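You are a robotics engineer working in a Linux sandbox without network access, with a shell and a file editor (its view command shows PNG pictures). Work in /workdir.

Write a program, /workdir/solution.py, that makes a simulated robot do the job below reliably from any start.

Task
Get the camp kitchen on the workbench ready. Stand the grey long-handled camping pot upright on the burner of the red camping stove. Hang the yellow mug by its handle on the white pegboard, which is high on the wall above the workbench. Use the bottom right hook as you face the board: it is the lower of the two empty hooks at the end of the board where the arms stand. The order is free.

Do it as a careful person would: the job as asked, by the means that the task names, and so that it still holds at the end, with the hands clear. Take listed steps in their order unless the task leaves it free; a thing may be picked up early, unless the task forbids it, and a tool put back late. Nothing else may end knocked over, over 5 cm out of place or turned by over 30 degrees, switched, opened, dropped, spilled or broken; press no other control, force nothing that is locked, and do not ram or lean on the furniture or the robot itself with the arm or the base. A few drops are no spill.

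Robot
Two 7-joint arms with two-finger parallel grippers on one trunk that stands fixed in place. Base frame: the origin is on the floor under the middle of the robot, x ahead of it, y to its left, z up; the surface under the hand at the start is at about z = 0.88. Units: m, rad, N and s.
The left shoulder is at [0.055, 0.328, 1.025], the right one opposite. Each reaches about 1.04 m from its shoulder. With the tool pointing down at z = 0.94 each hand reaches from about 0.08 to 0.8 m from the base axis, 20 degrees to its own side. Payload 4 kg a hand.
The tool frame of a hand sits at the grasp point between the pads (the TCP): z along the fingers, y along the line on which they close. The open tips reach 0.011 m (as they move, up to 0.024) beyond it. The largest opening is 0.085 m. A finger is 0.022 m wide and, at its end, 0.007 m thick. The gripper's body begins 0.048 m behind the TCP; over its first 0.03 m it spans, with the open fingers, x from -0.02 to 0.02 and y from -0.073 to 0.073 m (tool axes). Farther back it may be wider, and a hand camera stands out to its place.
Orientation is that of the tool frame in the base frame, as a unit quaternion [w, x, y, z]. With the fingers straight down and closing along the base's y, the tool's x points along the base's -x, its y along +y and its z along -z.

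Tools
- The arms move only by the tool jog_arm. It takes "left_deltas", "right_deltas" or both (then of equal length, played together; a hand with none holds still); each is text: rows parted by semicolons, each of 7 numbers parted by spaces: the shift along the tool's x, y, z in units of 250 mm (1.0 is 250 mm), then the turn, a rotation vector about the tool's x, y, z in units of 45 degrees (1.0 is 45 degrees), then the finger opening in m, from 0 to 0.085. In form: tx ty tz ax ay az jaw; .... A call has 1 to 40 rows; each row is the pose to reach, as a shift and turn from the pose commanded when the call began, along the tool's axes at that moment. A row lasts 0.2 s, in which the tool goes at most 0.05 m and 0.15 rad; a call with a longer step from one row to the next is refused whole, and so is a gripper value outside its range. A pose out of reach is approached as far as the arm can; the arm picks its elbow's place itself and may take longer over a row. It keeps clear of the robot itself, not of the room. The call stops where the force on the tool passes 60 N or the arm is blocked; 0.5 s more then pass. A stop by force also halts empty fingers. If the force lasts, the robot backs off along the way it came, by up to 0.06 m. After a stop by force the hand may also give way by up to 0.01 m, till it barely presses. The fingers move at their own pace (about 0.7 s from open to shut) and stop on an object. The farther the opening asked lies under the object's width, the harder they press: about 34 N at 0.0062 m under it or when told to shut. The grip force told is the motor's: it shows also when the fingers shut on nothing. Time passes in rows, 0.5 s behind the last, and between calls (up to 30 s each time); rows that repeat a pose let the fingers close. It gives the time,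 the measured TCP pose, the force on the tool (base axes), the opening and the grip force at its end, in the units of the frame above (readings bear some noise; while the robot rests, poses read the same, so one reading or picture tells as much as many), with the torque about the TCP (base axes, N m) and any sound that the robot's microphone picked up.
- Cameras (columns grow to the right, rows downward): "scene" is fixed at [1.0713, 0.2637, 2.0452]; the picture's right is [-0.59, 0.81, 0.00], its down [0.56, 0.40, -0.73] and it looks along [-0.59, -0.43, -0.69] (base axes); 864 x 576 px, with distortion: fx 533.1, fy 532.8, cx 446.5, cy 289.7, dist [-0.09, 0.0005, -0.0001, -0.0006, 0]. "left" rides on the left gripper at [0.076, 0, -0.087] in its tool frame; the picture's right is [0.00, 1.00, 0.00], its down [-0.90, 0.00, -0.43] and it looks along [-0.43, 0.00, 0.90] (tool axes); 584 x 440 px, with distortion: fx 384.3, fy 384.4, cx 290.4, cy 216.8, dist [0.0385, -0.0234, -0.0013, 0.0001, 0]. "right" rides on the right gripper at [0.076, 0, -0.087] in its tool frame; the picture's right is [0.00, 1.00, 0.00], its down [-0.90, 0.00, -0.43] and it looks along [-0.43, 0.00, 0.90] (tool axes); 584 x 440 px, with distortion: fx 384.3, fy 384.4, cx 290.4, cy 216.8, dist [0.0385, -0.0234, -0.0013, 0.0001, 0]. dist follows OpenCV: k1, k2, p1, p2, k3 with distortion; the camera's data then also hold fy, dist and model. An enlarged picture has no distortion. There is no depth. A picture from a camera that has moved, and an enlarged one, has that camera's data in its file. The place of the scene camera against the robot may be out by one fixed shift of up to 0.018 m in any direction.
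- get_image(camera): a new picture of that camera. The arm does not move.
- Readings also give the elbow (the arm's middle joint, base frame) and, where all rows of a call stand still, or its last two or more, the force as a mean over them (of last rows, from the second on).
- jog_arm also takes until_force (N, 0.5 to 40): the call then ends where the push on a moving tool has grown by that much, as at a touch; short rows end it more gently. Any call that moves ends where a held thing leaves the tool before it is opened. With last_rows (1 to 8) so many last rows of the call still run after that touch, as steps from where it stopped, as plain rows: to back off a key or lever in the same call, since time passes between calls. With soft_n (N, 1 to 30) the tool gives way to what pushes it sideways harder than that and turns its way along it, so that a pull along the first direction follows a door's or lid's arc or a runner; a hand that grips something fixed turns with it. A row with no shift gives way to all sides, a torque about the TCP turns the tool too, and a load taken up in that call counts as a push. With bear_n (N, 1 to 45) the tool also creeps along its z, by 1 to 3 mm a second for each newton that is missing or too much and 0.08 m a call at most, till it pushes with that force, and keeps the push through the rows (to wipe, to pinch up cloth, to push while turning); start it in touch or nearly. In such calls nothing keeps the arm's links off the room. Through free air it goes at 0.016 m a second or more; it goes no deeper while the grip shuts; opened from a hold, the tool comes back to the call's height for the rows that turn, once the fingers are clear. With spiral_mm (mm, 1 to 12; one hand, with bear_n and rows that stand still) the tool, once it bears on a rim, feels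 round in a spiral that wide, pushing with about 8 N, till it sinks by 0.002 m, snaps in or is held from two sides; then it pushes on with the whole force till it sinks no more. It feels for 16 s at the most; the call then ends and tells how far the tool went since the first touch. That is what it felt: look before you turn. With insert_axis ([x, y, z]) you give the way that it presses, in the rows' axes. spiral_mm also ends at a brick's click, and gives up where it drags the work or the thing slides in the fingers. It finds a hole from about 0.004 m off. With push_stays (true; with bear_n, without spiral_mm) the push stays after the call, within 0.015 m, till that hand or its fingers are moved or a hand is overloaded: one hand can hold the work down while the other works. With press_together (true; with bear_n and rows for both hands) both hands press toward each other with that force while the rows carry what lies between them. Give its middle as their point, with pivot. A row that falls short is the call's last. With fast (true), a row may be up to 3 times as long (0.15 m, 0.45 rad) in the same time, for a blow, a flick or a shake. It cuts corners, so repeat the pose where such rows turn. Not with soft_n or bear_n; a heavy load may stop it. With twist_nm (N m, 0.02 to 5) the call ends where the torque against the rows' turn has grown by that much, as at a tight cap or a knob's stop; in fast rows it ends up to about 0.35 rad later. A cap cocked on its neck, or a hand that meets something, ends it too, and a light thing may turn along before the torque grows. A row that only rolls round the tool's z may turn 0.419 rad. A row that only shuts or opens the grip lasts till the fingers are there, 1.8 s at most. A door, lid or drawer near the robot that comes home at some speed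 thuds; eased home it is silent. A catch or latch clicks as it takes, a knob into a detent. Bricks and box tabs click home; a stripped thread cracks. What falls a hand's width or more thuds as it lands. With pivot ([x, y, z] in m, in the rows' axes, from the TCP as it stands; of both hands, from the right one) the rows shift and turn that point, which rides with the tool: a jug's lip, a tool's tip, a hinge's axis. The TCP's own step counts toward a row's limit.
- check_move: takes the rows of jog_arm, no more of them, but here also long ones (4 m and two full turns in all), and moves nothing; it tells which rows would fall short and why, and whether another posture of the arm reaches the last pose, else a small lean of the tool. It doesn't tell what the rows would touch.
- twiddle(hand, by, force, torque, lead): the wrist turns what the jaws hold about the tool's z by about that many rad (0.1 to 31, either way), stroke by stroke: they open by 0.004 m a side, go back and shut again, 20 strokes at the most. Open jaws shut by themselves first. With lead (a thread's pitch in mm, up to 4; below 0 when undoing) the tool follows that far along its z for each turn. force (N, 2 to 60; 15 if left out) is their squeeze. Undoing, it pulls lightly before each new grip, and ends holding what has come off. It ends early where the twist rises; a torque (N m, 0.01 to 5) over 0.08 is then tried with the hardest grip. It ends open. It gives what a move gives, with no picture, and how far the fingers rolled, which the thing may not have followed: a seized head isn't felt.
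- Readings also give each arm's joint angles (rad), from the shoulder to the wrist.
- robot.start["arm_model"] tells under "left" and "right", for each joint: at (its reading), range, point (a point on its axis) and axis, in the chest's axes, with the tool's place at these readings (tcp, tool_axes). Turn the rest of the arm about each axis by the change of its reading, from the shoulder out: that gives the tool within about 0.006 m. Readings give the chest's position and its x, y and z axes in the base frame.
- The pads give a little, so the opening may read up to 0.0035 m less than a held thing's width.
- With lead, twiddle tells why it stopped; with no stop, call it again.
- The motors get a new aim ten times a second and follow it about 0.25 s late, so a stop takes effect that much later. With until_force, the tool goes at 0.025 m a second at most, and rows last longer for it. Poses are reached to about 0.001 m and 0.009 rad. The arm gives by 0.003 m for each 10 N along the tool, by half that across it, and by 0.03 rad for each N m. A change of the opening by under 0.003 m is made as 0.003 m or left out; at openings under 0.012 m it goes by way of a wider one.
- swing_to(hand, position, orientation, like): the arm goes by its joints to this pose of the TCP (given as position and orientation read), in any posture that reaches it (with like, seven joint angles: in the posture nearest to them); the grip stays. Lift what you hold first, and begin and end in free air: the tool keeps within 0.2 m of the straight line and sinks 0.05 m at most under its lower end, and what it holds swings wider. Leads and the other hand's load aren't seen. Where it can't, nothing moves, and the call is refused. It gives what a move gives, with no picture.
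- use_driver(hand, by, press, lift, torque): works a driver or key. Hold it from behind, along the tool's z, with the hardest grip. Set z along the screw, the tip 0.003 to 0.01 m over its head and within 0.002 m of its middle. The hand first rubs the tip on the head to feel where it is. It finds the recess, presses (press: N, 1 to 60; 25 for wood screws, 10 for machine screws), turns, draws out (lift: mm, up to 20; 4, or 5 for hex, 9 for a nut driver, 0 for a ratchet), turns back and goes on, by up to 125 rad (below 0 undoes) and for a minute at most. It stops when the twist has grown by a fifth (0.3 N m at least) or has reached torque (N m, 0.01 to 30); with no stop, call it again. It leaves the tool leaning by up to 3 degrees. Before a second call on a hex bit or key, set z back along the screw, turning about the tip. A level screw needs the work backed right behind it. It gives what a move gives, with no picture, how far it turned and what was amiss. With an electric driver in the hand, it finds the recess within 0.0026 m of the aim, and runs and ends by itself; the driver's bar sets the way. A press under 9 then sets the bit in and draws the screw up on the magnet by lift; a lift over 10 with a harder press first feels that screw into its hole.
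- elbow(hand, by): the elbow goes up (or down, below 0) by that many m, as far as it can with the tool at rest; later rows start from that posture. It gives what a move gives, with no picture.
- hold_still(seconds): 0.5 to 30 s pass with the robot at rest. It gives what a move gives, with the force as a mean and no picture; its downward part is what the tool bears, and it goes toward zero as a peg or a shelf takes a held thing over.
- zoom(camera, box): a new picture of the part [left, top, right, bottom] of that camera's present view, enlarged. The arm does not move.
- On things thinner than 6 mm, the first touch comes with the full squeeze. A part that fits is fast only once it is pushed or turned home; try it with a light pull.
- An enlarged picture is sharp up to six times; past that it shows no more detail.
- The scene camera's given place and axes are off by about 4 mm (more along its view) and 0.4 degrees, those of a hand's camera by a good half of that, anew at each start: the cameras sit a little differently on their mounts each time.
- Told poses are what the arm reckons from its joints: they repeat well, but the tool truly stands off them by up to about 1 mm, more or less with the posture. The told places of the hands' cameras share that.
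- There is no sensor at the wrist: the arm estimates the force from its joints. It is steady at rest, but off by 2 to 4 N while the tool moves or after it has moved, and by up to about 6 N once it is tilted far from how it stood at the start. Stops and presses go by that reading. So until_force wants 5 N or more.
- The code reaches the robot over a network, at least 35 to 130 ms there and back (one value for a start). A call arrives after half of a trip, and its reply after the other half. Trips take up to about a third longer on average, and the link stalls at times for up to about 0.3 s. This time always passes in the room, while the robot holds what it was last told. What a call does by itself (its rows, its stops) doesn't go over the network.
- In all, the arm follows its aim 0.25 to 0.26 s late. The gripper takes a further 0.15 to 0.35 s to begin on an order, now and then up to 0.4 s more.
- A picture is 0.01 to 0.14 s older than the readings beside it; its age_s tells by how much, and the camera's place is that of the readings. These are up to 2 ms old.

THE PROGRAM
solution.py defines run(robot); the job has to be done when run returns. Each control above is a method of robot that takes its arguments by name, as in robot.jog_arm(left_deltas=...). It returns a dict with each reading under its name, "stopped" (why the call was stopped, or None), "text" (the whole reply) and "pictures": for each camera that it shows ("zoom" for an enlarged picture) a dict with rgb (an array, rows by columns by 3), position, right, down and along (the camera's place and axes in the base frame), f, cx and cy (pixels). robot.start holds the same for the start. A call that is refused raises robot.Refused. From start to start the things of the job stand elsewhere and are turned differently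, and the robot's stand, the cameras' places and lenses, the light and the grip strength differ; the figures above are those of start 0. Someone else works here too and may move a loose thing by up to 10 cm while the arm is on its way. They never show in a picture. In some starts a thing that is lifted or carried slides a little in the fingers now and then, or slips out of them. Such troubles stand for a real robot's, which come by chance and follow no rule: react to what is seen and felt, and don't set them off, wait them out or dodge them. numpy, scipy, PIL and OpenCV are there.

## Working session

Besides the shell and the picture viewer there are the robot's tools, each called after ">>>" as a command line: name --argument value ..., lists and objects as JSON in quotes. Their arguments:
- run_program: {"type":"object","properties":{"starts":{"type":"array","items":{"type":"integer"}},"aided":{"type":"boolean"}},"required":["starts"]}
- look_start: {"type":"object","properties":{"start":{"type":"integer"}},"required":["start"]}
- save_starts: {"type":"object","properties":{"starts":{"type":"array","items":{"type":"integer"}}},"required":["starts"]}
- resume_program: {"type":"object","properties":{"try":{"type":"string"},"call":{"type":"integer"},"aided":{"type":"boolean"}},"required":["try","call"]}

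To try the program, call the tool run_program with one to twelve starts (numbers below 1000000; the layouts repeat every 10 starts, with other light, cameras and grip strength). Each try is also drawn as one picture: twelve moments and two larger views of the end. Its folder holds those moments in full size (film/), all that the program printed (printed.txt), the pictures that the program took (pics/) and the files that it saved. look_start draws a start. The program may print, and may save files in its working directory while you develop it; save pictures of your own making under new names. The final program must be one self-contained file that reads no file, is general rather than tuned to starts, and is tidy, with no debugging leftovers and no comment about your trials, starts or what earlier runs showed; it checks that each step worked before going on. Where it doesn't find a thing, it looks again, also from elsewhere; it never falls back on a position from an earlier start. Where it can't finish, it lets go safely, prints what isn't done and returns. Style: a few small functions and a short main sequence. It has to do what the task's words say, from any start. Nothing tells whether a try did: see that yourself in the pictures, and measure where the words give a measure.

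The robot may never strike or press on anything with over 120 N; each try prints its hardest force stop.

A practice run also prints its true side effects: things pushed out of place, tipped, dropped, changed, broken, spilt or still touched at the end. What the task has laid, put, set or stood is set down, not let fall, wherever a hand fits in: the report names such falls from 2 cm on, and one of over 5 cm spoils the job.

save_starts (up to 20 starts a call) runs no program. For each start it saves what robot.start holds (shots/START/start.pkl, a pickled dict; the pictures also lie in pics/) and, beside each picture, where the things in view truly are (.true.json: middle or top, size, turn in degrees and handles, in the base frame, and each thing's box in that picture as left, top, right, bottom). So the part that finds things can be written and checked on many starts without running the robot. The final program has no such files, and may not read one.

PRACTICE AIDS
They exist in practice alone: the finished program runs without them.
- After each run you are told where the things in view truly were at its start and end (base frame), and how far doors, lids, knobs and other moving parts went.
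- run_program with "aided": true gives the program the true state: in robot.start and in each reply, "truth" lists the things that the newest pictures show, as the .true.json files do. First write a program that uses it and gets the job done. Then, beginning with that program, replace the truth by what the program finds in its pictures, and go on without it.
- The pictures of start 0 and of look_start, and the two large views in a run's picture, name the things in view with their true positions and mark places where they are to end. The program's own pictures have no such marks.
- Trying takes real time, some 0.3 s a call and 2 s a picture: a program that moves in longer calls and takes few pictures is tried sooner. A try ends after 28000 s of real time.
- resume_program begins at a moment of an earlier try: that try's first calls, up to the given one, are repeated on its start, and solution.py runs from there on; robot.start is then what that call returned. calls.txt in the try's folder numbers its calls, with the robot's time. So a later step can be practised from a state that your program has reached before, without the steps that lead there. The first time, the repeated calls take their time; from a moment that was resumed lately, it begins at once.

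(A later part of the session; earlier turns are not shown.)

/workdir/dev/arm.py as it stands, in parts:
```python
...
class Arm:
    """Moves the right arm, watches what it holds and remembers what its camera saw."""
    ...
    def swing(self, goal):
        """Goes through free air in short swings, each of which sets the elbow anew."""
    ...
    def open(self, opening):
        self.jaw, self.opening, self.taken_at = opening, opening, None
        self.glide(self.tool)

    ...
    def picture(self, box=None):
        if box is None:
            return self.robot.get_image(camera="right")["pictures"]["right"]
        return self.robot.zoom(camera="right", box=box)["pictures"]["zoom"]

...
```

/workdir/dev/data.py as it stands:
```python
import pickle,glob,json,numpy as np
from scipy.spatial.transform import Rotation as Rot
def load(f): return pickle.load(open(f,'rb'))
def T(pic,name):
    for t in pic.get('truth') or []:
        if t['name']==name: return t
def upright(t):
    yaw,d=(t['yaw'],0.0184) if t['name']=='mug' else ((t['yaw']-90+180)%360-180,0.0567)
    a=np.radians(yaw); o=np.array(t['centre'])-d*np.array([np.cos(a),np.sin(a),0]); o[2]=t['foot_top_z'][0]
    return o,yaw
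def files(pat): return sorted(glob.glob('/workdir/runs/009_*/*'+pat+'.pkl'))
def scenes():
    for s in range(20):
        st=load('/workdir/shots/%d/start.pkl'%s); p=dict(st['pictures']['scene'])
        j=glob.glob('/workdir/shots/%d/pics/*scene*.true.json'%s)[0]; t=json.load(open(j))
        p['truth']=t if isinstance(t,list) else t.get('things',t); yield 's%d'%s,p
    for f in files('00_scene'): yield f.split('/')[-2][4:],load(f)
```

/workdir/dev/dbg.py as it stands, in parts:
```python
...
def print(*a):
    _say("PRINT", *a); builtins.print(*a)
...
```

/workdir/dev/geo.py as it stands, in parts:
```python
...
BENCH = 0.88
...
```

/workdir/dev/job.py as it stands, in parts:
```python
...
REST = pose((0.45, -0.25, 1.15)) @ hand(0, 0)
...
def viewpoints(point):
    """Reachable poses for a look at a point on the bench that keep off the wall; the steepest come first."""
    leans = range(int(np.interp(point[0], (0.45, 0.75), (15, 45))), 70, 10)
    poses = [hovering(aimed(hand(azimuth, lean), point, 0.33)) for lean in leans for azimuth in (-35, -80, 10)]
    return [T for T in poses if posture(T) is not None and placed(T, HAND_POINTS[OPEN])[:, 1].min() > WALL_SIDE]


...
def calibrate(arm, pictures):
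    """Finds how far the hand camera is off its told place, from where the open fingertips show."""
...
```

```bash
cd /workdir/dev; cat t17.py; cat tj.py; ls /workdir /workdir/runs 2>/dev/null | tr '\n' ' '
```

```text
exec(open('/workdir/dev/tj.py').read())
CELL=0.002
def passage(views,start,end):
    xs, ys = np.arange(0.2, 1.0, CELL), np.arange(-0.6, max(start[1], end[1]) + 0.06, CELL)
    points = grid(xs, ys, [BENCH + 0.012])
    signs=[cv2.morphologyEx(view.evidence(wood_or_blue), cv2.MORPH_OPEN, np.ones((11, 11))) for view in views]
    free = np.max([view.sample(s, points) for view,s in zip(views,signs)], 0) > 0
    free |= norm(points - start, axis=1) < 0.08
    free=free.reshape(len(ys), len(xs)); free[[0,-1]]=0; free[:,[0,-1]]=0
    room = distance_transform_edt(free).ravel() * CELL
    cost = 1 + np.exp((0.06 - room) / 0.005)
    steps = {1: 1, len(xs) - 1: 1.41, len(xs): 1, len(xs) + 1: 1.41}
    graph = diags([length * (cost[k:] + cost[:-k]) for k, length in steps.items()], list(steps))
    first, last = (norm(points - p, axis=1).argmin() for p in (start, end))
    _, onward = dijkstra(graph, directed=False, indices=last, return_predecessors=True)
    way = [first]
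    while way[-1] != last: way.append(onward[way[-1]])
    im=np.uint8(free*120).ravel(); im[way]=255
    k=room[way].argmin(); print(points[way[k]],room[way[k]])
    return im.reshape(free.shape)[::-1]
ims=[]
for d,dx,dy in (('019_start41',0,0),('019_start42',0,-.05),('019_start33',.05,0),('019_start27',.05,-.05)):
    d='/workdir/runs/'+d; a=FakeArm(d)
    n=[int(f.split('/')[-1].split('_')[0]) for f in sorted(glob.glob(d+'/*_locate_look.pkl'))][:10]
    views=[a.at(k).look() for k in n]; o=np.array([dx,dy,0])
    im=passage(views,o+(.78,-.12,.888),o+(.41,-.139,.88)); ims.append(cv2.cvtColor(cv2.resize(im,(400,270)),cv2.COLOR_GRAY2BGR))
tile(ims,2,600)
import sys; sys.path.insert(0,'/workdir/dev')
from data import *
exec(open('/workdir/dev/core.py').read())
import re
np.set_printoptions(precision=2,suppress=True,linewidth=200)
def tile(ims,cols,w=480,out='/tmp/b.png'):
    ims=[cv2.resize(i,(w,w*3//4),interpolation=cv2.INTER_AREA) for i in ims]
    while len(ims)%cols: ims.append(ims[0]*0)
    cv2.imwrite(out,np.vstack([np.hstack(ims[i:i+cols]) for i in range(0,len(ims),cols)]))
class FakeArm(Arm):
    def __init__(s,d):
        s.jaw,s.opening,s.taken_at=OPEN,OPEN,None; s.surveys,s.failed_grips,s.places=[],[],defaultdict(list); s.d=d
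        m=re.search(r'refine in calibrate -> \((\S+) (\S+) (\S+)',open(d+'/log.txt').read())
        s.camera_shift=-np.array([float(x) for x in m.groups()])
    def at(s,n):
        s.p=load(glob.glob(s.d+'/%02d_*.pkl'%n)[0]); s.tool=pose(*s.p['tool']); s.width=s.p['width']; return s
    def picture(s,box=None): return s.p
    def upto(s,n):
        for f in sorted(glob.glob(s.d+'/*_locate_look.pkl')):
            k=int(f.split('/')[-1].split('_')[0])
            if k<=n:
                v=s.at(k).look()
                for name,th in (('camping pot',POT),('mug',MUG)):
                    t=T(s.p,name)
                    if t and t['tilt']<3: o,y=upright(t); v.without(th,pose(o)@turn(Z,y))
                s.survey(v)
        return s
/workdir: __pycache__ dev pics runs shots solution.py start0  /workdir/runs: 002_start8 003_start0 004_start0 005_start10 006_start3 006_start5 007_start3 007_start5 008_start2 008_start3 009_start20 009_start21 009_start22 009_start23 009_start24 009_start25 009_start26 009_start27 009_start28 009_start29 009_start33 009_start37 010_start0 011_start0 012_start0 013_start0 014_start0 015_start1 015_start5 016_start1 017_start12 017_start2 017_start3 017_start7 018_start22 018_start23 018_start3 019_start22 019_start27 019_start33 019_start37 019_start41 019_start42 
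```

```bash
cd /workdir/dev; cat sm.sh ev.sh lg.sh; cat show.py | head -40
```

```text
#!/bin/sh
# summary of runs: setbacks, stops, refusals
for d in /workdir/runs/$1*; do echo "== $(basename $d) calls $(wc -l < $d/calls.txt)"; grep -n "PRINT\|Error\|REFUSED\|STOP\|$2" $d/log.txt | grep -v "set_down.*as much as\|REFUSED\|thread_mug glide.*as much as" | sed 's/ F \[[^]]*\]//; s/ q \[[^]]*\]//; s/, /,/g; s/ w 0\./ w/; s/stopped in row//; s/(right hand)//; s/the force on the tool changed by as much as.*/touch/; s/it found no way.*//' | cut -c1-210; done
#!/bin/sh
# lines just before each setback
for d in /workdir/runs/$1*; do echo "== $(basename $d)"; grep -B${2:-1} "PRINT" $d/log.txt | grep -v "^--" | sed 's/ F \[[^]]*\]//; s/ q \[[^]]*\]//; s/, /,/g; s/ w 0\./ w/; s/stopped in row//; s/(right hand)//; s/the force on the tool changed by as much as.*/touch/; s/the held thing left.*/left/; s/PRINT Setback,[a-z ]*: /  !! /; s/pot\[[0-9.,-]*,1.026\] y[0-9.-]* t0 //; s/^ *#/#/' | cut -c1-170 | head -${3:-40}; done
#!/bin/sh
# lg.sh run from to [q]
f=$(ls -d /workdir/runs/$1*)/log.txt
if [ "$4" = q ]; then sed -n "$2,$3p" $f | sed 's/ F \[[^]]*\]//; s/ pot\[.*t[0-9]* //; s/, /,/g' | cut -c1-170
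else sed -n "$2,$3p" $f | sed 's/ F \[[^]]*\]//; s/ q \[[^]]*\]//; s/, /,/g; s/ w 0\./ w/' | cut -c1-190; fi
import sys,pickle,cv2,numpy as np
out,cols,w=sys.argv[1],int(sys.argv[2]),int(sys.argv[3])
ims=[]
for f in sys.argv[4:]:
    im=pickle.load(open(f,'rb'))['rgb'][...,::-1].copy() if f.endswith('pkl') else cv2.imread(f)
    h=int(w*0.75); s=min(w/im.shape[1],h/im.shape[0]); im=cv2.resize(im,None,fx=s,fy=s,interpolation=cv2.INTER_AREA)
    c=np.zeros((h,w,3),np.uint8); c[:im.shape[0],:im.shape[1]]=im[:h,:w]
    cv2.putText(c,'/'.join(f.split('/')[-2:])[-32:-4],(3,13),0,0.45,(255,0,255),1); ims.append(c)
while len(ims)%cols: ims.append(np.zeros_like(ims[0]))
cv2.imwrite(out,np.vstack([np.hstack(ims[i:i+cols]) for i in range(0,len(ims),cols)]))
```

```bash
cd /workdir/runs; ls 019_start41 | grep pkl | tr '\n' ' '; python3 ../dev/show.py /tmp/a.png 3 520 $(ls 019_start41/*locate_look.pkl | sed -n '9,10p') $(ls 019_start42/*locate_look.pkl | sed -n '7,8p') $(ls 019_start27/*locate_look.pkl | sed -n '7,8p')
```

```text
01_find_hook_look.pkl 02_find_hook_look.pkl 03_find_hook_measure_hook.pkl 04_find_hook_measure_hook.pkl 05_find_hook_measure_hook.pkl 06_find_hook_measure_hook.pkl 07_locate_hunches.pkl 08_locate_look.pkl 09_locate_look.pkl 10_locate_hunches.pkl 11_locate_look.pkl 12_locate_look.pkl 13_take_look.pkl 14_take_look.pkl 15_take_look.pkl 16_locate_look.pkl 17_locate_look.pkl 18_locate_look.pkl 19_locate_look.pkl 20_take_look.pkl 21_take_look.pkl 22_take_look.pkl 23_locate_look.pkl 24_locate_look.pkl 25_follow_burner_look.pkl 26_locate_hunches.pkl 27_locate_look.pkl 28_locate_look.pkl 29_take_look.pkl 30_take_look.pkl 31_take_look.pkl 32_locate_look.pkl 33_locate_look.pkl 34_take_look.pkl 35_take_look.pkl 36_take_look.pkl 37_thread_mug_grip_now.pkl 38_hangs_look.pkl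 39_locate_look.pkl 40_locate_look.pkl 41_follow_burner_look.pkl 
```

View /tmp/a.png

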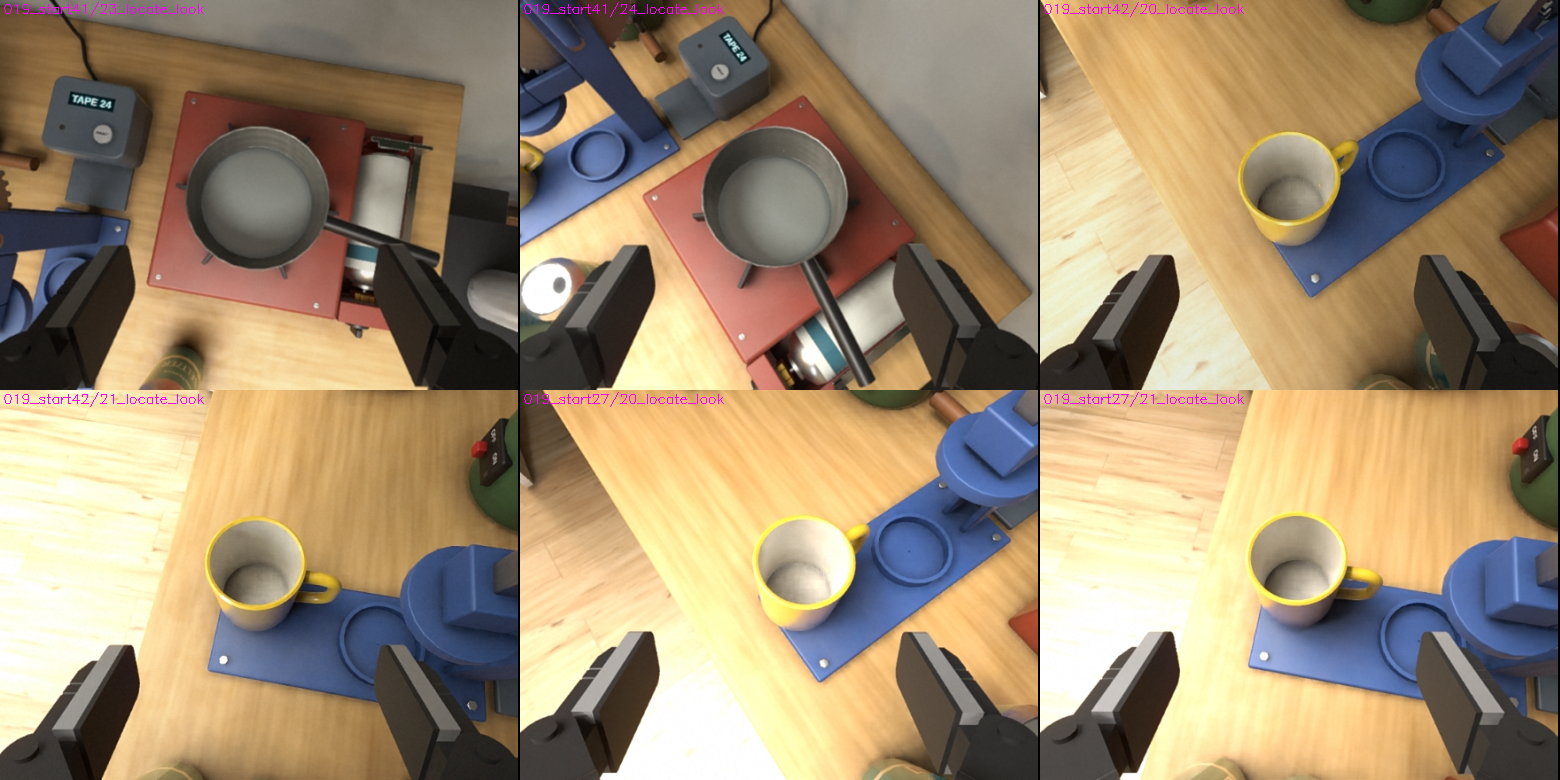

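```bash
cd /workdir/dev; cat data.py; cat > p_views.py <<'EOF'

def run(robot):
    arm = Arm(robot)
    t = [t for t in robot.start["truth"] if t["name"] == "mug"][0]
    o = np.array([t["centre"][0] - 0.78, t["centre"][1] + 0.12, 0])
    arm.swing(REST)
    pics = []
    for x, y in ((0.53, -0.13), (0.53, -0.25), (0.595, -0.25), (0.66, -0.25), (0.66, -0.13)):
        arm.swing(viewpoints(o + (x, y, BENCH))[0])
        pics.append((arm.picture(), arm.tool))
    calibrate(arm, pics[:2])
EOF
cat geo.py vis.py arm.py job.py p_views.py dbg.py > ../solution.py; python3 -m py_compile ../solution.py; python3 -c "
import json;d=json.load(open('/workdir/start0/pics/000_scene.true.json'))
print(str(d)[:1500])" 2>/dev/null || ls /workdir/shots/0 /workdir/shots/0/pics
```

```text
import pickle,glob,json,numpy as np
from scipy.spatial.transform import Rotation as Rot
def load(f): return pickle.load(open(f,'rb'))
def T(pic,name):
    for t in pic.get('truth') or []:
        if t['name']==name: return t
def upright(t):
    yaw,d=(t['yaw'],0.0184) if t['name']=='mug' else ((t['yaw']-90+180)%360-180,0.0567)
    a=np.radians(yaw); o=np.array(t['centre'])-d*np.array([np.cos(a),np.sin(a),0]); o[2]=t['foot_top_z'][0]
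    return o,yaw
def files(pat): return sorted(glob.glob('/workdir/runs/009_*/*'+pat+'.pkl'))
def scenes():
    for s in range(20):
        st=load('/workdir/shots/%d/start.pkl'%s); p=dict(st['pictures']['scene'])
        j=glob.glob('/workdir/shots/%d/pics/*scene*.true.json'%s)[0]; t=json.load(open(j))
        p['truth']=t if isinstance(t,list) else t.get('things',t); yield 's%d'%s,p
    for f in files('00_scene'): yield f.split('/')[-2][4:],load(f)
/workdir/shots/0:
pics
start.pkl

/workdir/shots/0/pics:
000_left.json
000_left.png
000_left.true.json
000_right.json
000_right.png
000_right.true.json
000_scene.json
000_scene.png
000_scene.true.json
```

```bash
cd /workdir; python3 -c "
import json;d=json.load(open('shots/0/pics/000_scene.true.json'))
d=d if isinstance(d,list) else d.get('things',d)
for t in d: print({k:v for k,v in t.items() if k!='box'})" | cut -c1-260
```

```text
{'name': 'camping pot', 'centre': [0.424, -0.12, 0.923], 'size': [0.14, 0.247, 0.086], 'yaw': 110.0, 'tilt': 0, 'foot_top_z': [0.88, 0.966]}
{'name': 'butane table stove trivet', 'top': [0.515, -0.41, 0.983], 'size': [0.18, 0.18], 'yaw': 180.0}
{'name': 'mug', 'centre': [0.78, -0.139, 0.936], 'size': [0.119, 0.08, 0.095], 'yaw': -90.0, 'tilt': 0, 'foot_top_z': [0.888, 0.983], 'handles': [[0.78, -0.191, 0.942]]}
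{'name': 'bottom right pegboard hook', 'top': [0.632, -0.571, 1.553], 'size': [0.006, 0.042], 'yaw': 180.0}
{'name': 'butane table stove knob', 'centre': [0.355, -0.271, 0.918], 'handles': [[0.355, -0.265, 0.918]], 'moves': 'turns', 'axis': [0.0, -1.0, 0.0], 'pivot': [0.355, -0.28, 0.918], 'now': 0.0, 'shut_open': [0.0, 180.0]}
{'name': 'butane canister', 'centre': [0.353, -0.41, 0.922], 'size': [0.068, 0.186, 0.068], 'yaw': 180.0, 'tilt': 3, 'foot_top_z': [0.886, 0.958]}
{'name': 'butane table stove canister lock', 'centre': [0.333, -0.472, 0.936], 'handles': [[0.3, -0.355, 0.952]], 'moves': 'slides', 'axis': [0.0, 1.0, 0.0], 'now': 0.0, 'shut_open': [0.0, 0.016]}
{'name': 'butane table stove', 'centre': [0.47, -0.41, 0.931], 'size': [0.33, 0.26, 0.103], 'yaw': 180.0, 'tilt': 0, 'foot_top_z': [0.88, 0.983]}
{'name': 'chalk drawer', 'centre': [0.384, -0.562, 1.278], 'handles': [[0.384, -0.493, 1.276]], 'moves': 'slides', 'axis': [0.0, 1.0, 0.0], 'now': 0.0, 'shut_open': [0.0, 0.105]}
{'name': 'felt pads drawer', 'centre': [0.281, -0.562, 1.278], 'handles': [[0.281, -0.493, 1.276]], 'moves': 'slides', 'axis': [0.0, 1.0, 0.0], 'now': 0.0, 'shut_open': [0.0, 0.105]}
{'name': 'eyelets drawer', 'centre': [0.384, -0.562, 1.346], 'handles': [[0.384, -0.493, 1.344]], 'moves': 'slides', 'axis': [0.0, 1.0, 0.0], 'now': 0.0, 'shut_open': [0.0, 0.105]}
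{'name': 'rivets drawer', 'centre': [0.281, -0.562, 1.346], 'handles': [[0.281, -0.493, 1.344]], 'moves': 'slides', 'axis': [0.0, 1.0, 0.0], 'now': 0.0, 'shut_open': [0.0, 0.105]}
{'name': 'empty seltzer can', 'centre': [0.58, -0.16, 0.941], 'size': [0.066, 0.066, 0.122], 'yaw': -20.0, 'tilt': 0, 'foot_top_z': [0.88, 1.002]}
{'name': 'fuses drawer', 'centre': [0.384, -0.562, 1.414], 'handles': [[0.384, -0.493, 1.412]], 'moves': 'slides', 'axis': [0.0, 1.0, 0.0], 'now': 0.0, 'shut_open': [0.0, 0.105]}
{'name': 'cotters drawer', 'centre': [0.178, -0.562, 1.346], 'handles': [[0.178, -0.493, 1.344]], 'moves': 'slides', 'axis': [0.0, 1.0, 0.0], 'now': 0.0, 'shut_open': [0.0, 0.105]}
{'name': 'can crusher lever', 'centre': [0.731, -0.329, 1.231], 'handles': [[0.705, -0.322, 1.453]], 'moves': 'turns', 'axis': [1.0, 0.0, 0.0], 'pivot': [0.75, -0.333, 1.13], 'now': 88.0, 'shut_open': [0.0, 88.0]}
```

>>> run_program --starts '[20,21,22,23,24,25,26,27]' --aided true

```text
start 20: the program ran to its end; ended at 19 s after 11 calls; force stops 0; side effects: none; picture: runs/020_start20/film.png
truly, at the start (base frame, m): camping pot middle [0.424, -0.12, 0.923], turned 110.0 degrees; butane table stove trivet top [0.515, -0.41, 0.983], turned 180.0 degrees; mug middle [0.78, -0.139, 0.936], turned -90.0 degrees; bottom right pegboard hook top [0.632, -0.571, 1.553], turned 180.0 degrees; butane table stove knob middle [0.355, -0.271, 0.918], turned to 0.0 degrees (shut 0.0, open 180.0); butane canister middle [0.353, -0.41, 0.922], turned 180.0 degrees; butane table stove canister lock middle [0.333, -0.472, 0.936], slid to 0.0 (shut 0.0, open 0.016); butane table stove middle [0.47, -0.41, 0.931], turned 180.0 degrees; chalk drawer middle [0.384, -0.562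, 1.278], slid to 0.0 (shut 0.0, open 0.105); felt pads drawer middle [0.281, -0.562, 1.278], slid to 0.0 (shut 0.0, open 0.105); eyelets drawer middle [0.384, -0.562, 1.346], slid to 0.0 (shut 0.0, open 0.105); rivets drawer middle [0.281, -0.562, 1.346], slid to 0.0 (shut 0.0, open 0.105); empty seltzer can middle [0.58, -0.16, 0.941], turned -20.0 degrees; shims drawer middle [0.178, -0.562, 1.278], slid to 0.0 (shut 0.0, open 0.105); fuses drawer middle [0.384, -0.562, 1.414], slid to 0.0 (shut 0.0, open 0.105); cotters drawer middle [0.178, -0.562, 1.346], slid to 0.0 (shut 0.0, open 0.105)
truly, at the end (base frame, m): camping pot middle [0.424, -0.12, 0.923], turned 110.0 degrees; butane table stove trivet top [0.515, -0.41, 0.983], turned 180.0 degrees; mug middle [0.78, -0.139, 0.936], turned -90.0 degrees; bottom right pegboard hook top [0.632, -0.571, 1.553], turned 180.0 degrees; empty seltzer can middle [0.58, -0.08, 0.941], turned -90.0 degrees; empty seltzer can middle [0.58, -0.16, 0.941], turned -20.0 degrees; can crusher ram middle [0.75, -0.25, 1.108], slid to 0.115 (shut 0.0, open 0.115); can crusher lever middle [0.731, -0.329, 1.231], turned to 88.0 degrees (shut 0.0, open 88.0); butane table stove knob middle [0.355, -0.271, 0.918], turned to 0.0 degrees (shut 0.0, open 180.0); butane table stove middle [0.47, -0.41, 0.931], turned 180.0 degrees; label printer print button middle [0.725, -0.46, 0.958], slid to -0.0 (shut 0.0, open 0.002); butane canister middle [0.353, -0.41, 0.922], turned 180.0 degrees; label printer middle [0.75, -0.448, 0.917], turned -180.0 degrees
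truly, parts that move: butane table stove knob turns from 0 (shut) to 180 (open) degrees: 0 at the start, 0 to 0 on the way, 0 at the end; butane table stove canister lock slides from 0 (shut) to 16 (open) mm: 0 at the start, 0 to 0 on the way, 0 at the end; chalk drawer slides from 0 (shut) to 105 (open) mm: 0 at the start, 0 to 0 on the way, 0 at the end; felt pads drawer slides from 0 (shut) to 105 (open) mm: 0 at the start, 0 to 0 on the way, 0 at the end; eyelets drawer slides from 0 (shut) to 105 (open) mm: 0 at the start, 0 to 0 on the way, 0 at the end; rivets drawer slides from 0 (shut) to 105 (open) mm: 0 at the start, 0 to 0 on the way, 0 at the end; shims drawer slides from 0 (shut) to 105 (open) mm: 0 at the start, 0 to 0 on the way, 0 at the end; fuses drawer slides from 0 (shut) to 105 (open) mm: 0 at the start, 0 to 0 on the way, 0 at the end

start 21: the program ran to its end; ended at 19 s after 11 calls; force stops 0; side effects: none; picture: runs/020_start21/film.png
truly, at the start (base frame, m): camping pot middle [0.424, -0.12, 0.923], turned 110.0 degrees; butane table stove trivet top [0.515, -0.41, 0.983], turned 180.0 degrees; mug middle [0.78, -0.139, 0.936], turned -90.0 degrees; bottom right pegboard hook top [0.632, -0.571, 1.553], turned 180.0 degrees; butane table stove knob middle [0.355, -0.271, 0.918], turned to 0.0 degrees (shut 0.0, open 180.0); butane canister middle [0.353, -0.41, 0.922], turned 180.0 degrees; butane table stove canister lock middle [0.333, -0.472, 0.936], slid to 0.0 (shut 0.0, open 0.016); butane table stove middle [0.47, -0.41, 0.931], turned 180.0 degrees; chalk drawer middle [0.384, -0.562, 1.278], slid to 0.0 (shut 0.0, open 0.105); felt pads drawer middle [0.281, -0.562, 1.278], slid to 0.0 (shut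 0.0, open 0.105); eyelets drawer middle [0.384, -0.562, 1.346], slid to 0.0 (shut 0.0, open 0.105); rivets drawer middle [0.281, -0.562, 1.346], slid to 0.0 (shut 0.0, open 0.105); empty seltzer can middle [0.58, -0.16, 0.941], turned -20.0 degrees; shims drawer middle [0.178, -0.562, 1.278], slid to 0.0 (shut 0.0, open 0.105); fuses drawer middle [0.384, -0.562, 1.414], slid to 0.0 (shut 0.0, open 0.105); cotters drawer middle [0.178, -0.562, 1.346], slid to 0.0 (shut 0.0, open 0.105)
truly, at the end (base frame, m): camping pot middle [0.424, -0.12, 0.923], turned 110.0 degrees; butane table stove trivet top [0.515, -0.41, 0.983], turned 180.0 degrees; mug middle [0.78, -0.139, 0.936], turned -90.0 degrees; bottom right pegboard hook top [0.632, -0.571, 1.553], turned 180.0 degrees; empty seltzer can middle [0.58, -0.08, 0.941], turned -90.0 degrees; empty seltzer can middle [0.58, -0.16, 0.941], turned -20.0 degrees; can crusher ram middle [0.75, -0.25, 1.108], slid to 0.115 (shut 0.0, open 0.115); can crusher lever middle [0.731, -0.329, 1.231], turned to 88.0 degrees (shut 0.0, open 88.0); butane table stove knob middle [0.355, -0.271, 0.918], turned to 0.0 degrees (shut 0.0, open 180.0); butane table stove middle [0.47, -0.41, 0.931], turned 180.0 degrees; label printer print button middle [0.725, -0.46, 0.958], slid to -0.0 (shut 0.0, open 0.002); butane canister middle [0.353, -0.41, 0.922], turned 180.0 degrees; label printer middle [0.75, -0.448, 0.917], turned -180.0 degrees
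truly, parts that move: butane table stove knob turns from 0 (shut) to 180 (open) degrees: 0 at the start, 0 to 0 on the way, 0 at the end; butane table stove canister lock slides from 0 (shut) to 16 (open) mm: 0 at the start, 0 to 0 on the way, 0 at the end; chalk drawer slides from 0 (shut) to 105 (open) mm: 0 at the start, 0 to 0 on the way, 0 at the end; felt pads drawer slides from 0 (shut) to 105 (open) mm: 0 at the start, 0 to 0 on the way, 0 at the end; eyelets drawer slides from 0 (shut) to 105 (open) mm: 0 at the start, 0 to 0 on the way, 0 at the end; rivets drawer slides from 0 (shut) to 105 (open) mm: 0 at the start, 0 to 0 on the way, 0 at the end; shims drawer slides from 0 (shut) to 105 (open) mm: 0 at the start, 0 to 0 on the way, 0 at the end; fuses drawer slides from 0 (shut) to 105 (open) mm: 0 at the start, 0 to 0 on the way, 0 at the end

start 22: the program ran to its end; ended at 20 s after 11 calls; force stops 0; side effects: none; picture: runs/020_start22/film.png
truly, at the start (base frame, m): camping pot middle [0.424, -0.17, 0.923], turned 110.0 degrees; butane table stove trivet top [0.515, -0.46, 0.983], turned 180.0 degrees; mug middle [0.78, -0.189, 0.936], turned -90.0 degrees; bottom right pegboard hook top [0.632, -0.621, 1.553], turned 180.0 degrees; butane table stove knob middle [0.355, -0.321, 0.918], turned to 0.0 degrees (shut 0.0, open 180.0); butane canister middle [0.353, -0.46, 0.922], turned 180.0 degrees; butane table stove canister lock middle [0.333, -0.522, 0.936], slid to 0.0 (shut 0.0, open 0.016); butane table stove middle [0.47, -0.46, 0.931], turned 180.0 degrees; empty seltzer can middle [0.58, -0.21, 0.941], turned -20.0 degrees; chalk drawer middle [0.384, -0.612, 1.278], slid to 0.0 (shut 0.0, open 0.105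); felt pads drawer middle [0.281, -0.612, 1.278], slid to 0.0 (shut 0.0, open 0.105); empty seltzer can middle [0.58, -0.13, 0.941], turned -90.0 degrees; eyelets drawer middle [0.384, -0.612, 1.346], slid to 0.0 (shut 0.0, open 0.105); rivets drawer middle [0.281, -0.612, 1.346], slid to 0.0 (shut 0.0, open 0.105); shims drawer middle [0.178, -0.612, 1.278], slid to 0.0 (shut 0.0, open 0.105); can crusher lever middle [0.731, -0.379, 1.231], turned to 88.0 degrees (shut 0.0, open 88.0)
truly, at the end (base frame, m): camping pot middle [0.424, -0.17, 0.923], turned 110.0 degrees; butane table stove trivet top [0.515, -0.46, 0.983], turned 180.0 degrees; mug middle [0.78, -0.189, 0.936], turned -90.0 degrees; bottom right pegboard hook top [0.632, -0.621, 1.553], turned 180.0 degrees; empty seltzer can middle [0.58, -0.13, 0.941], turned -90.0 degrees; empty seltzer can middle [0.58, -0.21, 0.941], turned -20.0 degrees; can crusher ram middle [0.75, -0.3, 1.108], slid to 0.115 (shut 0.0, open 0.115); can crusher lever middle [0.731, -0.379, 1.231], turned to 88.0 degrees (shut 0.0, open 88.0); butane table stove knob middle [0.355, -0.321, 0.918], turned to 0.0 degrees (shut 0.0, open 180.0); butane table stove middle [0.47, -0.46, 0.931], turned 180.0 degrees; label printer print button middle [0.725, -0.51, 0.958], slid to -0.0 (shut 0.0, open 0.002); butane canister middle [0.353, -0.46, 0.922], turned 180.0 degrees; label printer middle [0.75, -0.498, 0.917], turned -180.0 degrees
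truly, parts that move: butane table stove knob turns from 0 (shut) to 180 (open) degrees: 0 at the start, 0 to 0 on the way, 0 at the end; butane table stove canister lock slides from 0 (shut) to 16 (open) mm: 0 at the start, 0 to 0 on the way, 0 at the end; chalk drawer slides from 0 (shut) to 105 (open) mm: 0 at the start, 0 to 0 on the way, 0 at the end; felt pads drawer slides from 0 (shut) to 105 (open) mm: 0 at the start, 0 to 0 on the way, 0 at the end; eyelets drawer slides from 0 (shut) to 105 (open) mm: 0 at the start, 0 to 0 on the way, 0 at the end; rivets drawer slides from 0 (shut) to 105 (open) mm: 0 at the start, 0 to 0 on the way, 0 at the end; shims drawer slides from 0 (shut) to 105 (open) mm: 0 at the start, 0 to 0 on the way, 0 at the end; can crusher lever turns from 0 (shut) to 88 (open) degrees: 88 at the start, 88 to 88 on the way, 88 at the end

start 23: the program ran to its end; ended at 19 s after 11 calls; force stops 0; side effects: none; picture: runs/020_start23/film.png
truly, at the start (base frame, m): camping pot middle [0.474, -0.12, 0.923], turned 110.0 degrees; butane table stove trivet top [0.565, -0.41, 0.983], turned 180.0 degrees; mug middle [0.83, -0.139, 0.936], turned -90.0 degrees; bottom right pegboard hook top [0.682, -0.571, 1.553], turned 180.0 degrees; butane table stove knob middle [0.405, -0.271, 0.918], turned to 0.0 degrees (shut 0.0, open 180.0); butane canister middle [0.403, -0.41, 0.922], turned 180.0 degrees; butane table stove canister lock middle [0.383, -0.472, 0.936], slid to 0.0 (shut 0.0, open 0.016); felt pads drawer middle [0.331, -0.562, 1.278], slid to 0.0 (shut 0.0, open 0.105); chalk drawer middle [0.434, -0.562, 1.278], slid to 0.0 (shut 0.0, open 0.105); butane table stove middle [0.52, -0.41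, 0.931], turned 180.0 degrees; shims drawer middle [0.228, -0.562, 1.278], slid to 0.0 (shut 0.0, open 0.105); rivets drawer middle [0.331, -0.562, 1.346], slid to 0.0 (shut 0.0, open 0.105); eyelets drawer middle [0.434, -0.562, 1.346], slid to 0.0 (shut 0.0, open 0.105); cotters drawer middle [0.228, -0.562, 1.346], slid to 0.0 (shut 0.0, open 0.105); empty seltzer can middle [0.63, -0.16, 0.941], turned -20.0 degrees; wire nuts drawer middle [0.331, -0.562, 1.414], slid to 0.0 (shut 0.0, open 0.105)
truly, at the end (base frame, m): camping pot middle [0.474, -0.12, 0.923], turned 110.0 degrees; butane table stove trivet top [0.565, -0.41, 0.983], turned 180.0 degrees; mug middle [0.83, -0.139, 0.936], turned -90.0 degrees; bottom right pegboard hook top [0.682, -0.571, 1.553], turned 180.0 degrees; empty seltzer can middle [0.63, -0.08, 0.941], turned -90.0 degrees; empty seltzer can middle [0.63, -0.16, 0.941], turned -20.0 degrees; can crusher ram middle [0.8, -0.25, 1.108], slid to 0.115 (shut 0.0, open 0.115); can crusher lever middle [0.781, -0.329, 1.231], turned to 88.0 degrees (shut 0.0, open 88.0); butane table stove knob middle [0.405, -0.271, 0.918], turned to 0.0 degrees (shut 0.0, open 180.0); butane table stove middle [0.52, -0.41, 0.931], turned 180.0 degrees; label printer print button middle [0.775, -0.46, 0.958], slid to -0.0 (shut 0.0, open 0.002); butane canister middle [0.403, -0.41, 0.922], turned 180.0 degrees
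truly, parts that move: butane table stove knob turns from 0 (shut) to 180 (open) degrees: 0 at the start, 0 to 0 on the way, 0 at the end; butane table stove canister lock slides from 0 (shut) to 16 (open) mm: 0 at the start, 0 to 0 on the way, 0 at the end; felt pads drawer slides from 0 (shut) to 105 (open) mm: 0 at the start, 0 to 0 on the way, 0 at the end; chalk drawer slides from 0 (shut) to 105 (open) mm: 0 at the start, 0 to 0 on the way, 0 at the end; shims drawer slides from 0 (shut) to 105 (open) mm: 0 at the start, 0 to 0 on the way, 0 at the end; rivets drawer slides from 0 (shut) to 105 (open) mm: 0 at the start, 0 to 0 on the way, 0 at the end; eyelets drawer slides from 0 (shut) to 105 (open) mm: 0 at the start, 0 to 0 on the way, 0 at the end; cotters drawer slides from 0 (shut) to 105 (open) mm: 0 at the start, 0 to 0 on the way, 0 at the end

start 24: the program ran to its end; ended at 19 s after 11 calls; force stops 0; side effects: none; picture: runs/020_start24/film.png
truly, at the start (base frame, m): camping pot middle [0.424, -0.12, 0.923], turned 110.0 degrees; butane table stove trivet top [0.515, -0.41, 0.983], turned 180.0 degrees; mug middle [0.78, -0.139, 0.936], turned -90.0 degrees; bottom right pegboard hook top [0.632, -0.571, 1.553], turned 180.0 degrees; butane table stove knob middle [0.355, -0.271, 0.918], turned to 0.0 degrees (shut 0.0, open 180.0); butane canister middle [0.353, -0.41, 0.922], turned 180.0 degrees; butane table stove canister lock middle [0.333, -0.472, 0.936], slid to 0.0 (shut 0.0, open 0.016); butane table stove middle [0.47, -0.41, 0.931], turned 180.0 degrees; chalk drawer middle [0.384, -0.562, 1.278], slid to 0.0 (shut 0.0, open 0.105); felt pads drawer middle [0.281, -0.562, 1.278], slid to 0.0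 (shut 0.0, open 0.105); eyelets drawer middle [0.384, -0.562, 1.346], slid to 0.0 (shut 0.0, open 0.105); empty seltzer can middle [0.58, -0.16, 0.941], turned -20.0 degrees; fuses drawer middle [0.384, -0.562, 1.414], slid to 0.0 (shut 0.0, open 0.105); cotters drawer middle [0.178, -0.562, 1.346], slid to 0.0 (shut 0.0, open 0.105); can crusher lever middle [0.731, -0.329, 1.231], turned to 88.0 degrees (shut 0.0, open 88.0); wire nuts drawer middle [0.281, -0.562, 1.414], slid to 0.0 (shut 0.0, open 0.105)
truly, at the end (base frame, m): camping pot middle [0.424, -0.12, 0.923], turned 110.0 degrees; butane table stove trivet top [0.515, -0.41, 0.983], turned 180.0 degrees; mug middle [0.78, -0.139, 0.936], turned -90.0 degrees; bottom right pegboard hook top [0.632, -0.571, 1.553], turned 180.0 degrees; empty seltzer can middle [0.58, -0.08, 0.941], turned -90.0 degrees; empty seltzer can middle [0.58, -0.16, 0.941], turned -20.0 degrees; can crusher ram middle [0.75, -0.25, 1.108], slid to 0.115 (shut 0.0, open 0.115); can crusher lever middle [0.731, -0.329, 1.231], turned to 88.0 degrees (shut 0.0, open 88.0); butane table stove knob middle [0.355, -0.271, 0.918], turned to 0.0 degrees (shut 0.0, open 180.0); butane table stove middle [0.47, -0.41, 0.931], turned 180.0 degrees; label printer print button middle [0.725, -0.46, 0.958], slid to -0.0 (shut 0.0, open 0.002); butane canister middle [0.353, -0.41, 0.922], turned 180.0 degrees; label printer middle [0.75, -0.448, 0.917], turned -180.0 degrees
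truly, parts that move: butane table stove knob turns from 0 (shut) to 180 (open) degrees: 0 at the start, 0 to 0 on the way, 0 at the end; butane table stove canister lock slides from 0 (shut) to 16 (open) mm: 0 at the start, 0 to 0 on the way, 0 at the end; chalk drawer slides from 0 (shut) to 105 (open) mm: 0 at the start, 0 to 0 on the way, 0 at the end; felt pads drawer slides from 0 (shut) to 105 (open) mm: 0 at the start, 0 to 0 on the way, 0 at the end; eyelets drawer slides from 0 (shut) to 105 (open) mm: 0 at the start, 0 to 0 on the way, 0 at the end; fuses drawer slides from 0 (shut) to 105 (open) mm: 0 at the start, 0 to 0 on the way, 0 at the end; cotters drawer slides from 0 (shut) to 105 (open) mm: 0 at the start, 0 to 0 on the way, 0 at the end; can crusher lever turns from 0 (shut) to 88 (open) degrees: 88 at the start, 88 to 88 on the way, 88 at the end

start 25: the program ran to its end; ended at 19 s after 11 calls; force stops 0; side effects: none; picture: runs/020_start25/film.png
truly, at the start (base frame, m): camping pot middle [0.474, -0.22, 0.923], turned 110.0 degrees; butane table stove trivet top [0.565, -0.51, 0.983], turned 180.0 degrees; mug middle [0.83, -0.239, 0.936], turned -90.0 degrees; bottom right pegboard hook top [0.682, -0.671, 1.553], turned 180.0 degrees; butane table stove knob middle [0.405, -0.371, 0.918], turned to 0.0 degrees (shut 0.0, open 180.0); butane canister middle [0.403, -0.51, 0.922], turned 180.0 degrees; butane table stove canister lock middle [0.383, -0.572, 0.936], slid to 0.0 (shut 0.0, open 0.016); butane table stove middle [0.52, -0.51, 0.931], turned 180.0 degrees; empty seltzer can middle [0.63, -0.26, 0.941], turned -20.0 degrees; empty seltzer can middle [0.63, -0.18, 0.941], turned -90.0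 degrees; felt pads drawer middle [0.331, -0.662, 1.278], slid to 0.0 (shut 0.0, open 0.105); chalk drawer middle [0.434, -0.662, 1.278], slid to 0.0 (shut 0.0, open 0.105); shims drawer middle [0.228, -0.662, 1.278], slid to 0.0 (shut 0.0, open 0.105); rivets drawer middle [0.331, -0.662, 1.346], slid to 0.0 (shut 0.0, open 0.105); eyelets drawer middle [0.434, -0.662, 1.346], slid to 0.0 (shut 0.0, open 0.105); cotters drawer middle [0.228, -0.662, 1.346], slid to 0.0 (shut 0.0, open 0.105)
truly, at the end (base frame, m): camping pot middle [0.474, -0.22, 0.923], turned 110.0 degrees; butane table stove trivet top [0.565, -0.51, 0.983], turned 180.0 degrees; mug middle [0.83, -0.239, 0.936], turned -90.0 degrees; bottom right pegboard hook top [0.682, -0.671, 1.553], turned 180.0 degrees; empty seltzer can middle [0.63, -0.18, 0.941], turned -90.0 degrees; empty seltzer can middle [0.63, -0.26, 0.941], turned -20.0 degrees; can crusher ram middle [0.8, -0.35, 1.108], slid to 0.115 (shut 0.0, open 0.115); can crusher lever middle [0.781, -0.429, 1.231], turned to 88.0 degrees (shut 0.0, open 88.0); butane table stove middle [0.52, -0.51, 0.931], turned 180.0 degrees; label printer print button middle [0.775, -0.56, 0.958], slid to -0.0 (shut 0.0, open 0.002); butane canister middle [0.403, -0.51, 0.922], turned 180.0 degrees
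truly, parts that move: butane table stove knob turns from 0 (shut) to 180 (open) degrees: 0 at the start, 0 to 0 on the way, 0 at the end; butane table stove canister lock slides from 0 (shut) to 16 (open) mm: 0 at the start, 0 to 0 on the way, 0 at the end; felt pads drawer slides from 0 (shut) to 105 (open) mm: 0 at the start, 0 to 0 on the way, 0 at the end; chalk drawer slides from 0 (shut) to 105 (open) mm: 0 at the start, 0 to 0 on the way, 0 at the end; shims drawer slides from 0 (shut) to 105 (open) mm: 0 at the start, 0 to 0 on the way, 0 at the end; rivets drawer slides from 0 (shut) to 105 (open) mm: 0 at the start, 0 to 0 on the way, 0 at the end; eyelets drawer slides from 0 (shut) to 105 (open) mm: 0 at the start, 0 to 0 on the way, 0 at the end; cotters drawer slides from 0 (shut) to 105 (open) mm: 0 at the start, 0 to 0 on the way, 0 at the end

start 26: the program ran to its end; ended at 19 s after 11 calls; force stops 0; side effects: none; picture: runs/020_start26/film.png
truly, at the start (base frame, m): camping pot middle [0.424, -0.12, 0.923], turned 110.0 degrees; butane table stove trivet top [0.515, -0.41, 0.983], turned 180.0 degrees; mug middle [0.78, -0.139, 0.936], turned -90.0 degrees; bottom right pegboard hook top [0.632, -0.571, 1.553], turned 180.0 degrees; butane table stove knob middle [0.355, -0.271, 0.918], turned to 0.0 degrees (shut 0.0, open 180.0); butane canister middle [0.353, -0.41, 0.922], turned 180.0 degrees; butane table stove canister lock middle [0.333, -0.472, 0.936], slid to 0.0 (shut 0.0, open 0.016); butane table stove middle [0.47, -0.41, 0.931], turned 180.0 degrees; chalk drawer middle [0.384, -0.562, 1.278], slid to 0.0 (shut 0.0, open 0.105); felt pads drawer middle [0.281, -0.562, 1.278], slid to 0.0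 (shut 0.0, open 0.105); eyelets drawer middle [0.384, -0.562, 1.346], slid to 0.0 (shut 0.0, open 0.105); rivets drawer middle [0.281, -0.562, 1.346], slid to 0.0 (shut 0.0, open 0.105); empty seltzer can middle [0.58, -0.16, 0.941], turned -20.0 degrees; fuses drawer middle [0.384, -0.562, 1.414], slid to 0.0 (shut 0.0, open 0.105); cotters drawer middle [0.178, -0.562, 1.346], slid to 0.0 (shut 0.0, open 0.105); can crusher lever middle [0.731, -0.329, 1.231], turned to 88.0 degrees (shut 0.0, open 88.0)
truly, at the end (base frame, m): camping pot middle [0.424, -0.12, 0.923], turned 110.0 degrees; butane table stove trivet top [0.515, -0.41, 0.983], turned 180.0 degrees; mug middle [0.78, -0.139, 0.936], turned -90.0 degrees; bottom right pegboard hook top [0.632, -0.571, 1.553], turned 180.0 degrees; empty seltzer can middle [0.58, -0.08, 0.941], turned -90.0 degrees; empty seltzer can middle [0.58, -0.16, 0.941], turned -20.0 degrees; can crusher ram middle [0.75, -0.25, 1.108], slid to 0.115 (shut 0.0, open 0.115); can crusher lever middle [0.731, -0.329, 1.231], turned to 88.0 degrees (shut 0.0, open 88.0); butane table stove middle [0.47, -0.41, 0.931], turned 180.0 degrees; butane canister middle [0.353, -0.41, 0.922], turned 180.0 degrees; label printer middle [0.75, -0.448, 0.917], turned -180.0 degrees
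truly, parts that move: butane table stove knob turns from 0 (shut) to 180 (open) degrees: 0 at the start, 0 to 0 on the way, 0 at the end; butane table stove canister lock slides from 0 (shut) to 16 (open) mm: 0 at the start, 0 to 0 on the way, 0 at the end; chalk drawer slides from 0 (shut) to 105 (open) mm: 0 at the start, 0 to 0 on the way, 0 at the end; felt pads drawer slides from 0 (shut) to 105 (open) mm: 0 at the start, 0 to 0 on the way, 0 at the end; eyelets drawer slides from 0 (shut) to 105 (open) mm: 0 at the start, 0 to 0 on the way, 0 at the end; rivets drawer slides from 0 (shut) to 105 (open) mm: 0 at the start, 0 to 0 on the way, 0 at the end; fuses drawer slides from 0 (shut) to 105 (open) mm: 0 at the start, 0 to 0 on the way, 0 at the end; cotters drawer slides from 0 (shut) to 105 (open) mm: 0 at the start, 0 to 0 on the way, 0 at the end

start 27: the program ran to its end; ended at 19 s after 11 calls; force stops 0; side effects: none; picture: runs/020_start27/film.png
truly, at the start (base frame, m): camping pot middle [0.474, -0.17, 0.923], turned 110.0 degrees; butane table stove trivet top [0.565, -0.46, 0.983], turned 180.0 degrees; mug middle [0.83, -0.189, 0.936], turned -90.0 degrees; bottom right pegboard hook top [0.682, -0.621, 1.553], turned 180.0 degrees; butane table stove knob middle [0.405, -0.321, 0.918], turned to 0.0 degrees (shut 0.0, open 180.0); butane canister middle [0.403, -0.46, 0.922], turned 180.0 degrees; butane table stove canister lock middle [0.383, -0.522, 0.936], slid to 0.0 (shut 0.0, open 0.016); butane table stove middle [0.52, -0.46, 0.931], turned 180.0 degrees; felt pads drawer middle [0.331, -0.612, 1.278], slid to 0.0 (shut 0.0, open 0.105); chalk drawer middle [0.434, -0.612, 1.278], slid to 0.0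 (shut 0.0, open 0.105); empty seltzer can middle [0.63, -0.21, 0.941], turned -20.0 degrees; shims drawer middle [0.228, -0.612, 1.278], slid to 0.0 (shut 0.0, open 0.105); rivets drawer middle [0.331, -0.612, 1.346], slid to 0.0 (shut 0.0, open 0.105); eyelets drawer middle [0.434, -0.612, 1.346], slid to 0.0 (shut 0.0, open 0.105); empty seltzer can middle [0.63, -0.13, 0.941], turned -90.0 degrees; cotters drawer middle [0.228, -0.612, 1.346], slid to 0.0 (shut 0.0, open 0.105)
truly, at the end (base frame, m): camping pot middle [0.474, -0.17, 0.923], turned 110.0 degrees; butane table stove trivet top [0.565, -0.46, 0.983], turned 180.0 degrees; mug middle [0.83, -0.189, 0.936], turned -90.0 degrees; bottom right pegboard hook top [0.682, -0.621, 1.553], turned 180.0 degrees; empty seltzer can middle [0.63, -0.13, 0.941], turned -90.0 degrees; empty seltzer can middle [0.63, -0.21, 0.941], turned -20.0 degrees; can crusher ram middle [0.8, -0.3, 1.108], slid to 0.115 (shut 0.0, open 0.115); can crusher lever middle [0.781, -0.379, 1.231], turned to 88.0 degrees (shut 0.0, open 88.0); butane table stove knob middle [0.405, -0.321, 0.918], turned to 0.0 degrees (shut 0.0, open 180.0); butane table stove middle [0.52, -0.46, 0.931], turned 180.0 degrees; label printer print button middle [0.775, -0.51, 0.958], slid to -0.0 (shut 0.0, open 0.002); butane canister middle [0.403, -0.46, 0.922], turned 180.0 degrees
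truly, parts that move: butane table stove knob turns from 0 (shut) to 180 (open) degrees: 0 at the start, 0 to 0 on the way, 0 at the end; butane table stove canister lock slides from 0 (shut) to 16 (open) mm: 0 at the start, 0 to 0 on the way, 0 at the end; felt pads drawer slides from 0 (shut) to 105 (open) mm: 0 at the start, 0 to 0 on the way, 0 at the end; chalk drawer slides from 0 (shut) to 105 (open) mm: 0 at the start, 0 to 0 on the way, 0 at the end; shims drawer slides from 0 (shut) to 105 (open) mm: 0 at the start, 0 to 0 on the way, 0 at the end; rivets drawer slides from 0 (shut) to 105 (open) mm: 0 at the start, 0 to 0 on the way, 0 at the end; eyelets drawer slides from 0 (shut) to 105 (open) mm: 0 at the start, 0 to 0 on the way, 0 at the end; cotters drawer slides from 0 (shut) to 105 (open) mm: 0 at the start, 0 to 0 on the way, 0 at the end
```

```bash
cd /workdir/runs; python3 ../dev/show.py /tmp/a.png 4 400 $(ls 020_start20/0[1-4]*.pkl) $(ls 020_start2[1-7]/03*.pkl) 020_start23/01*.pkl
```

```text
(no output)
```

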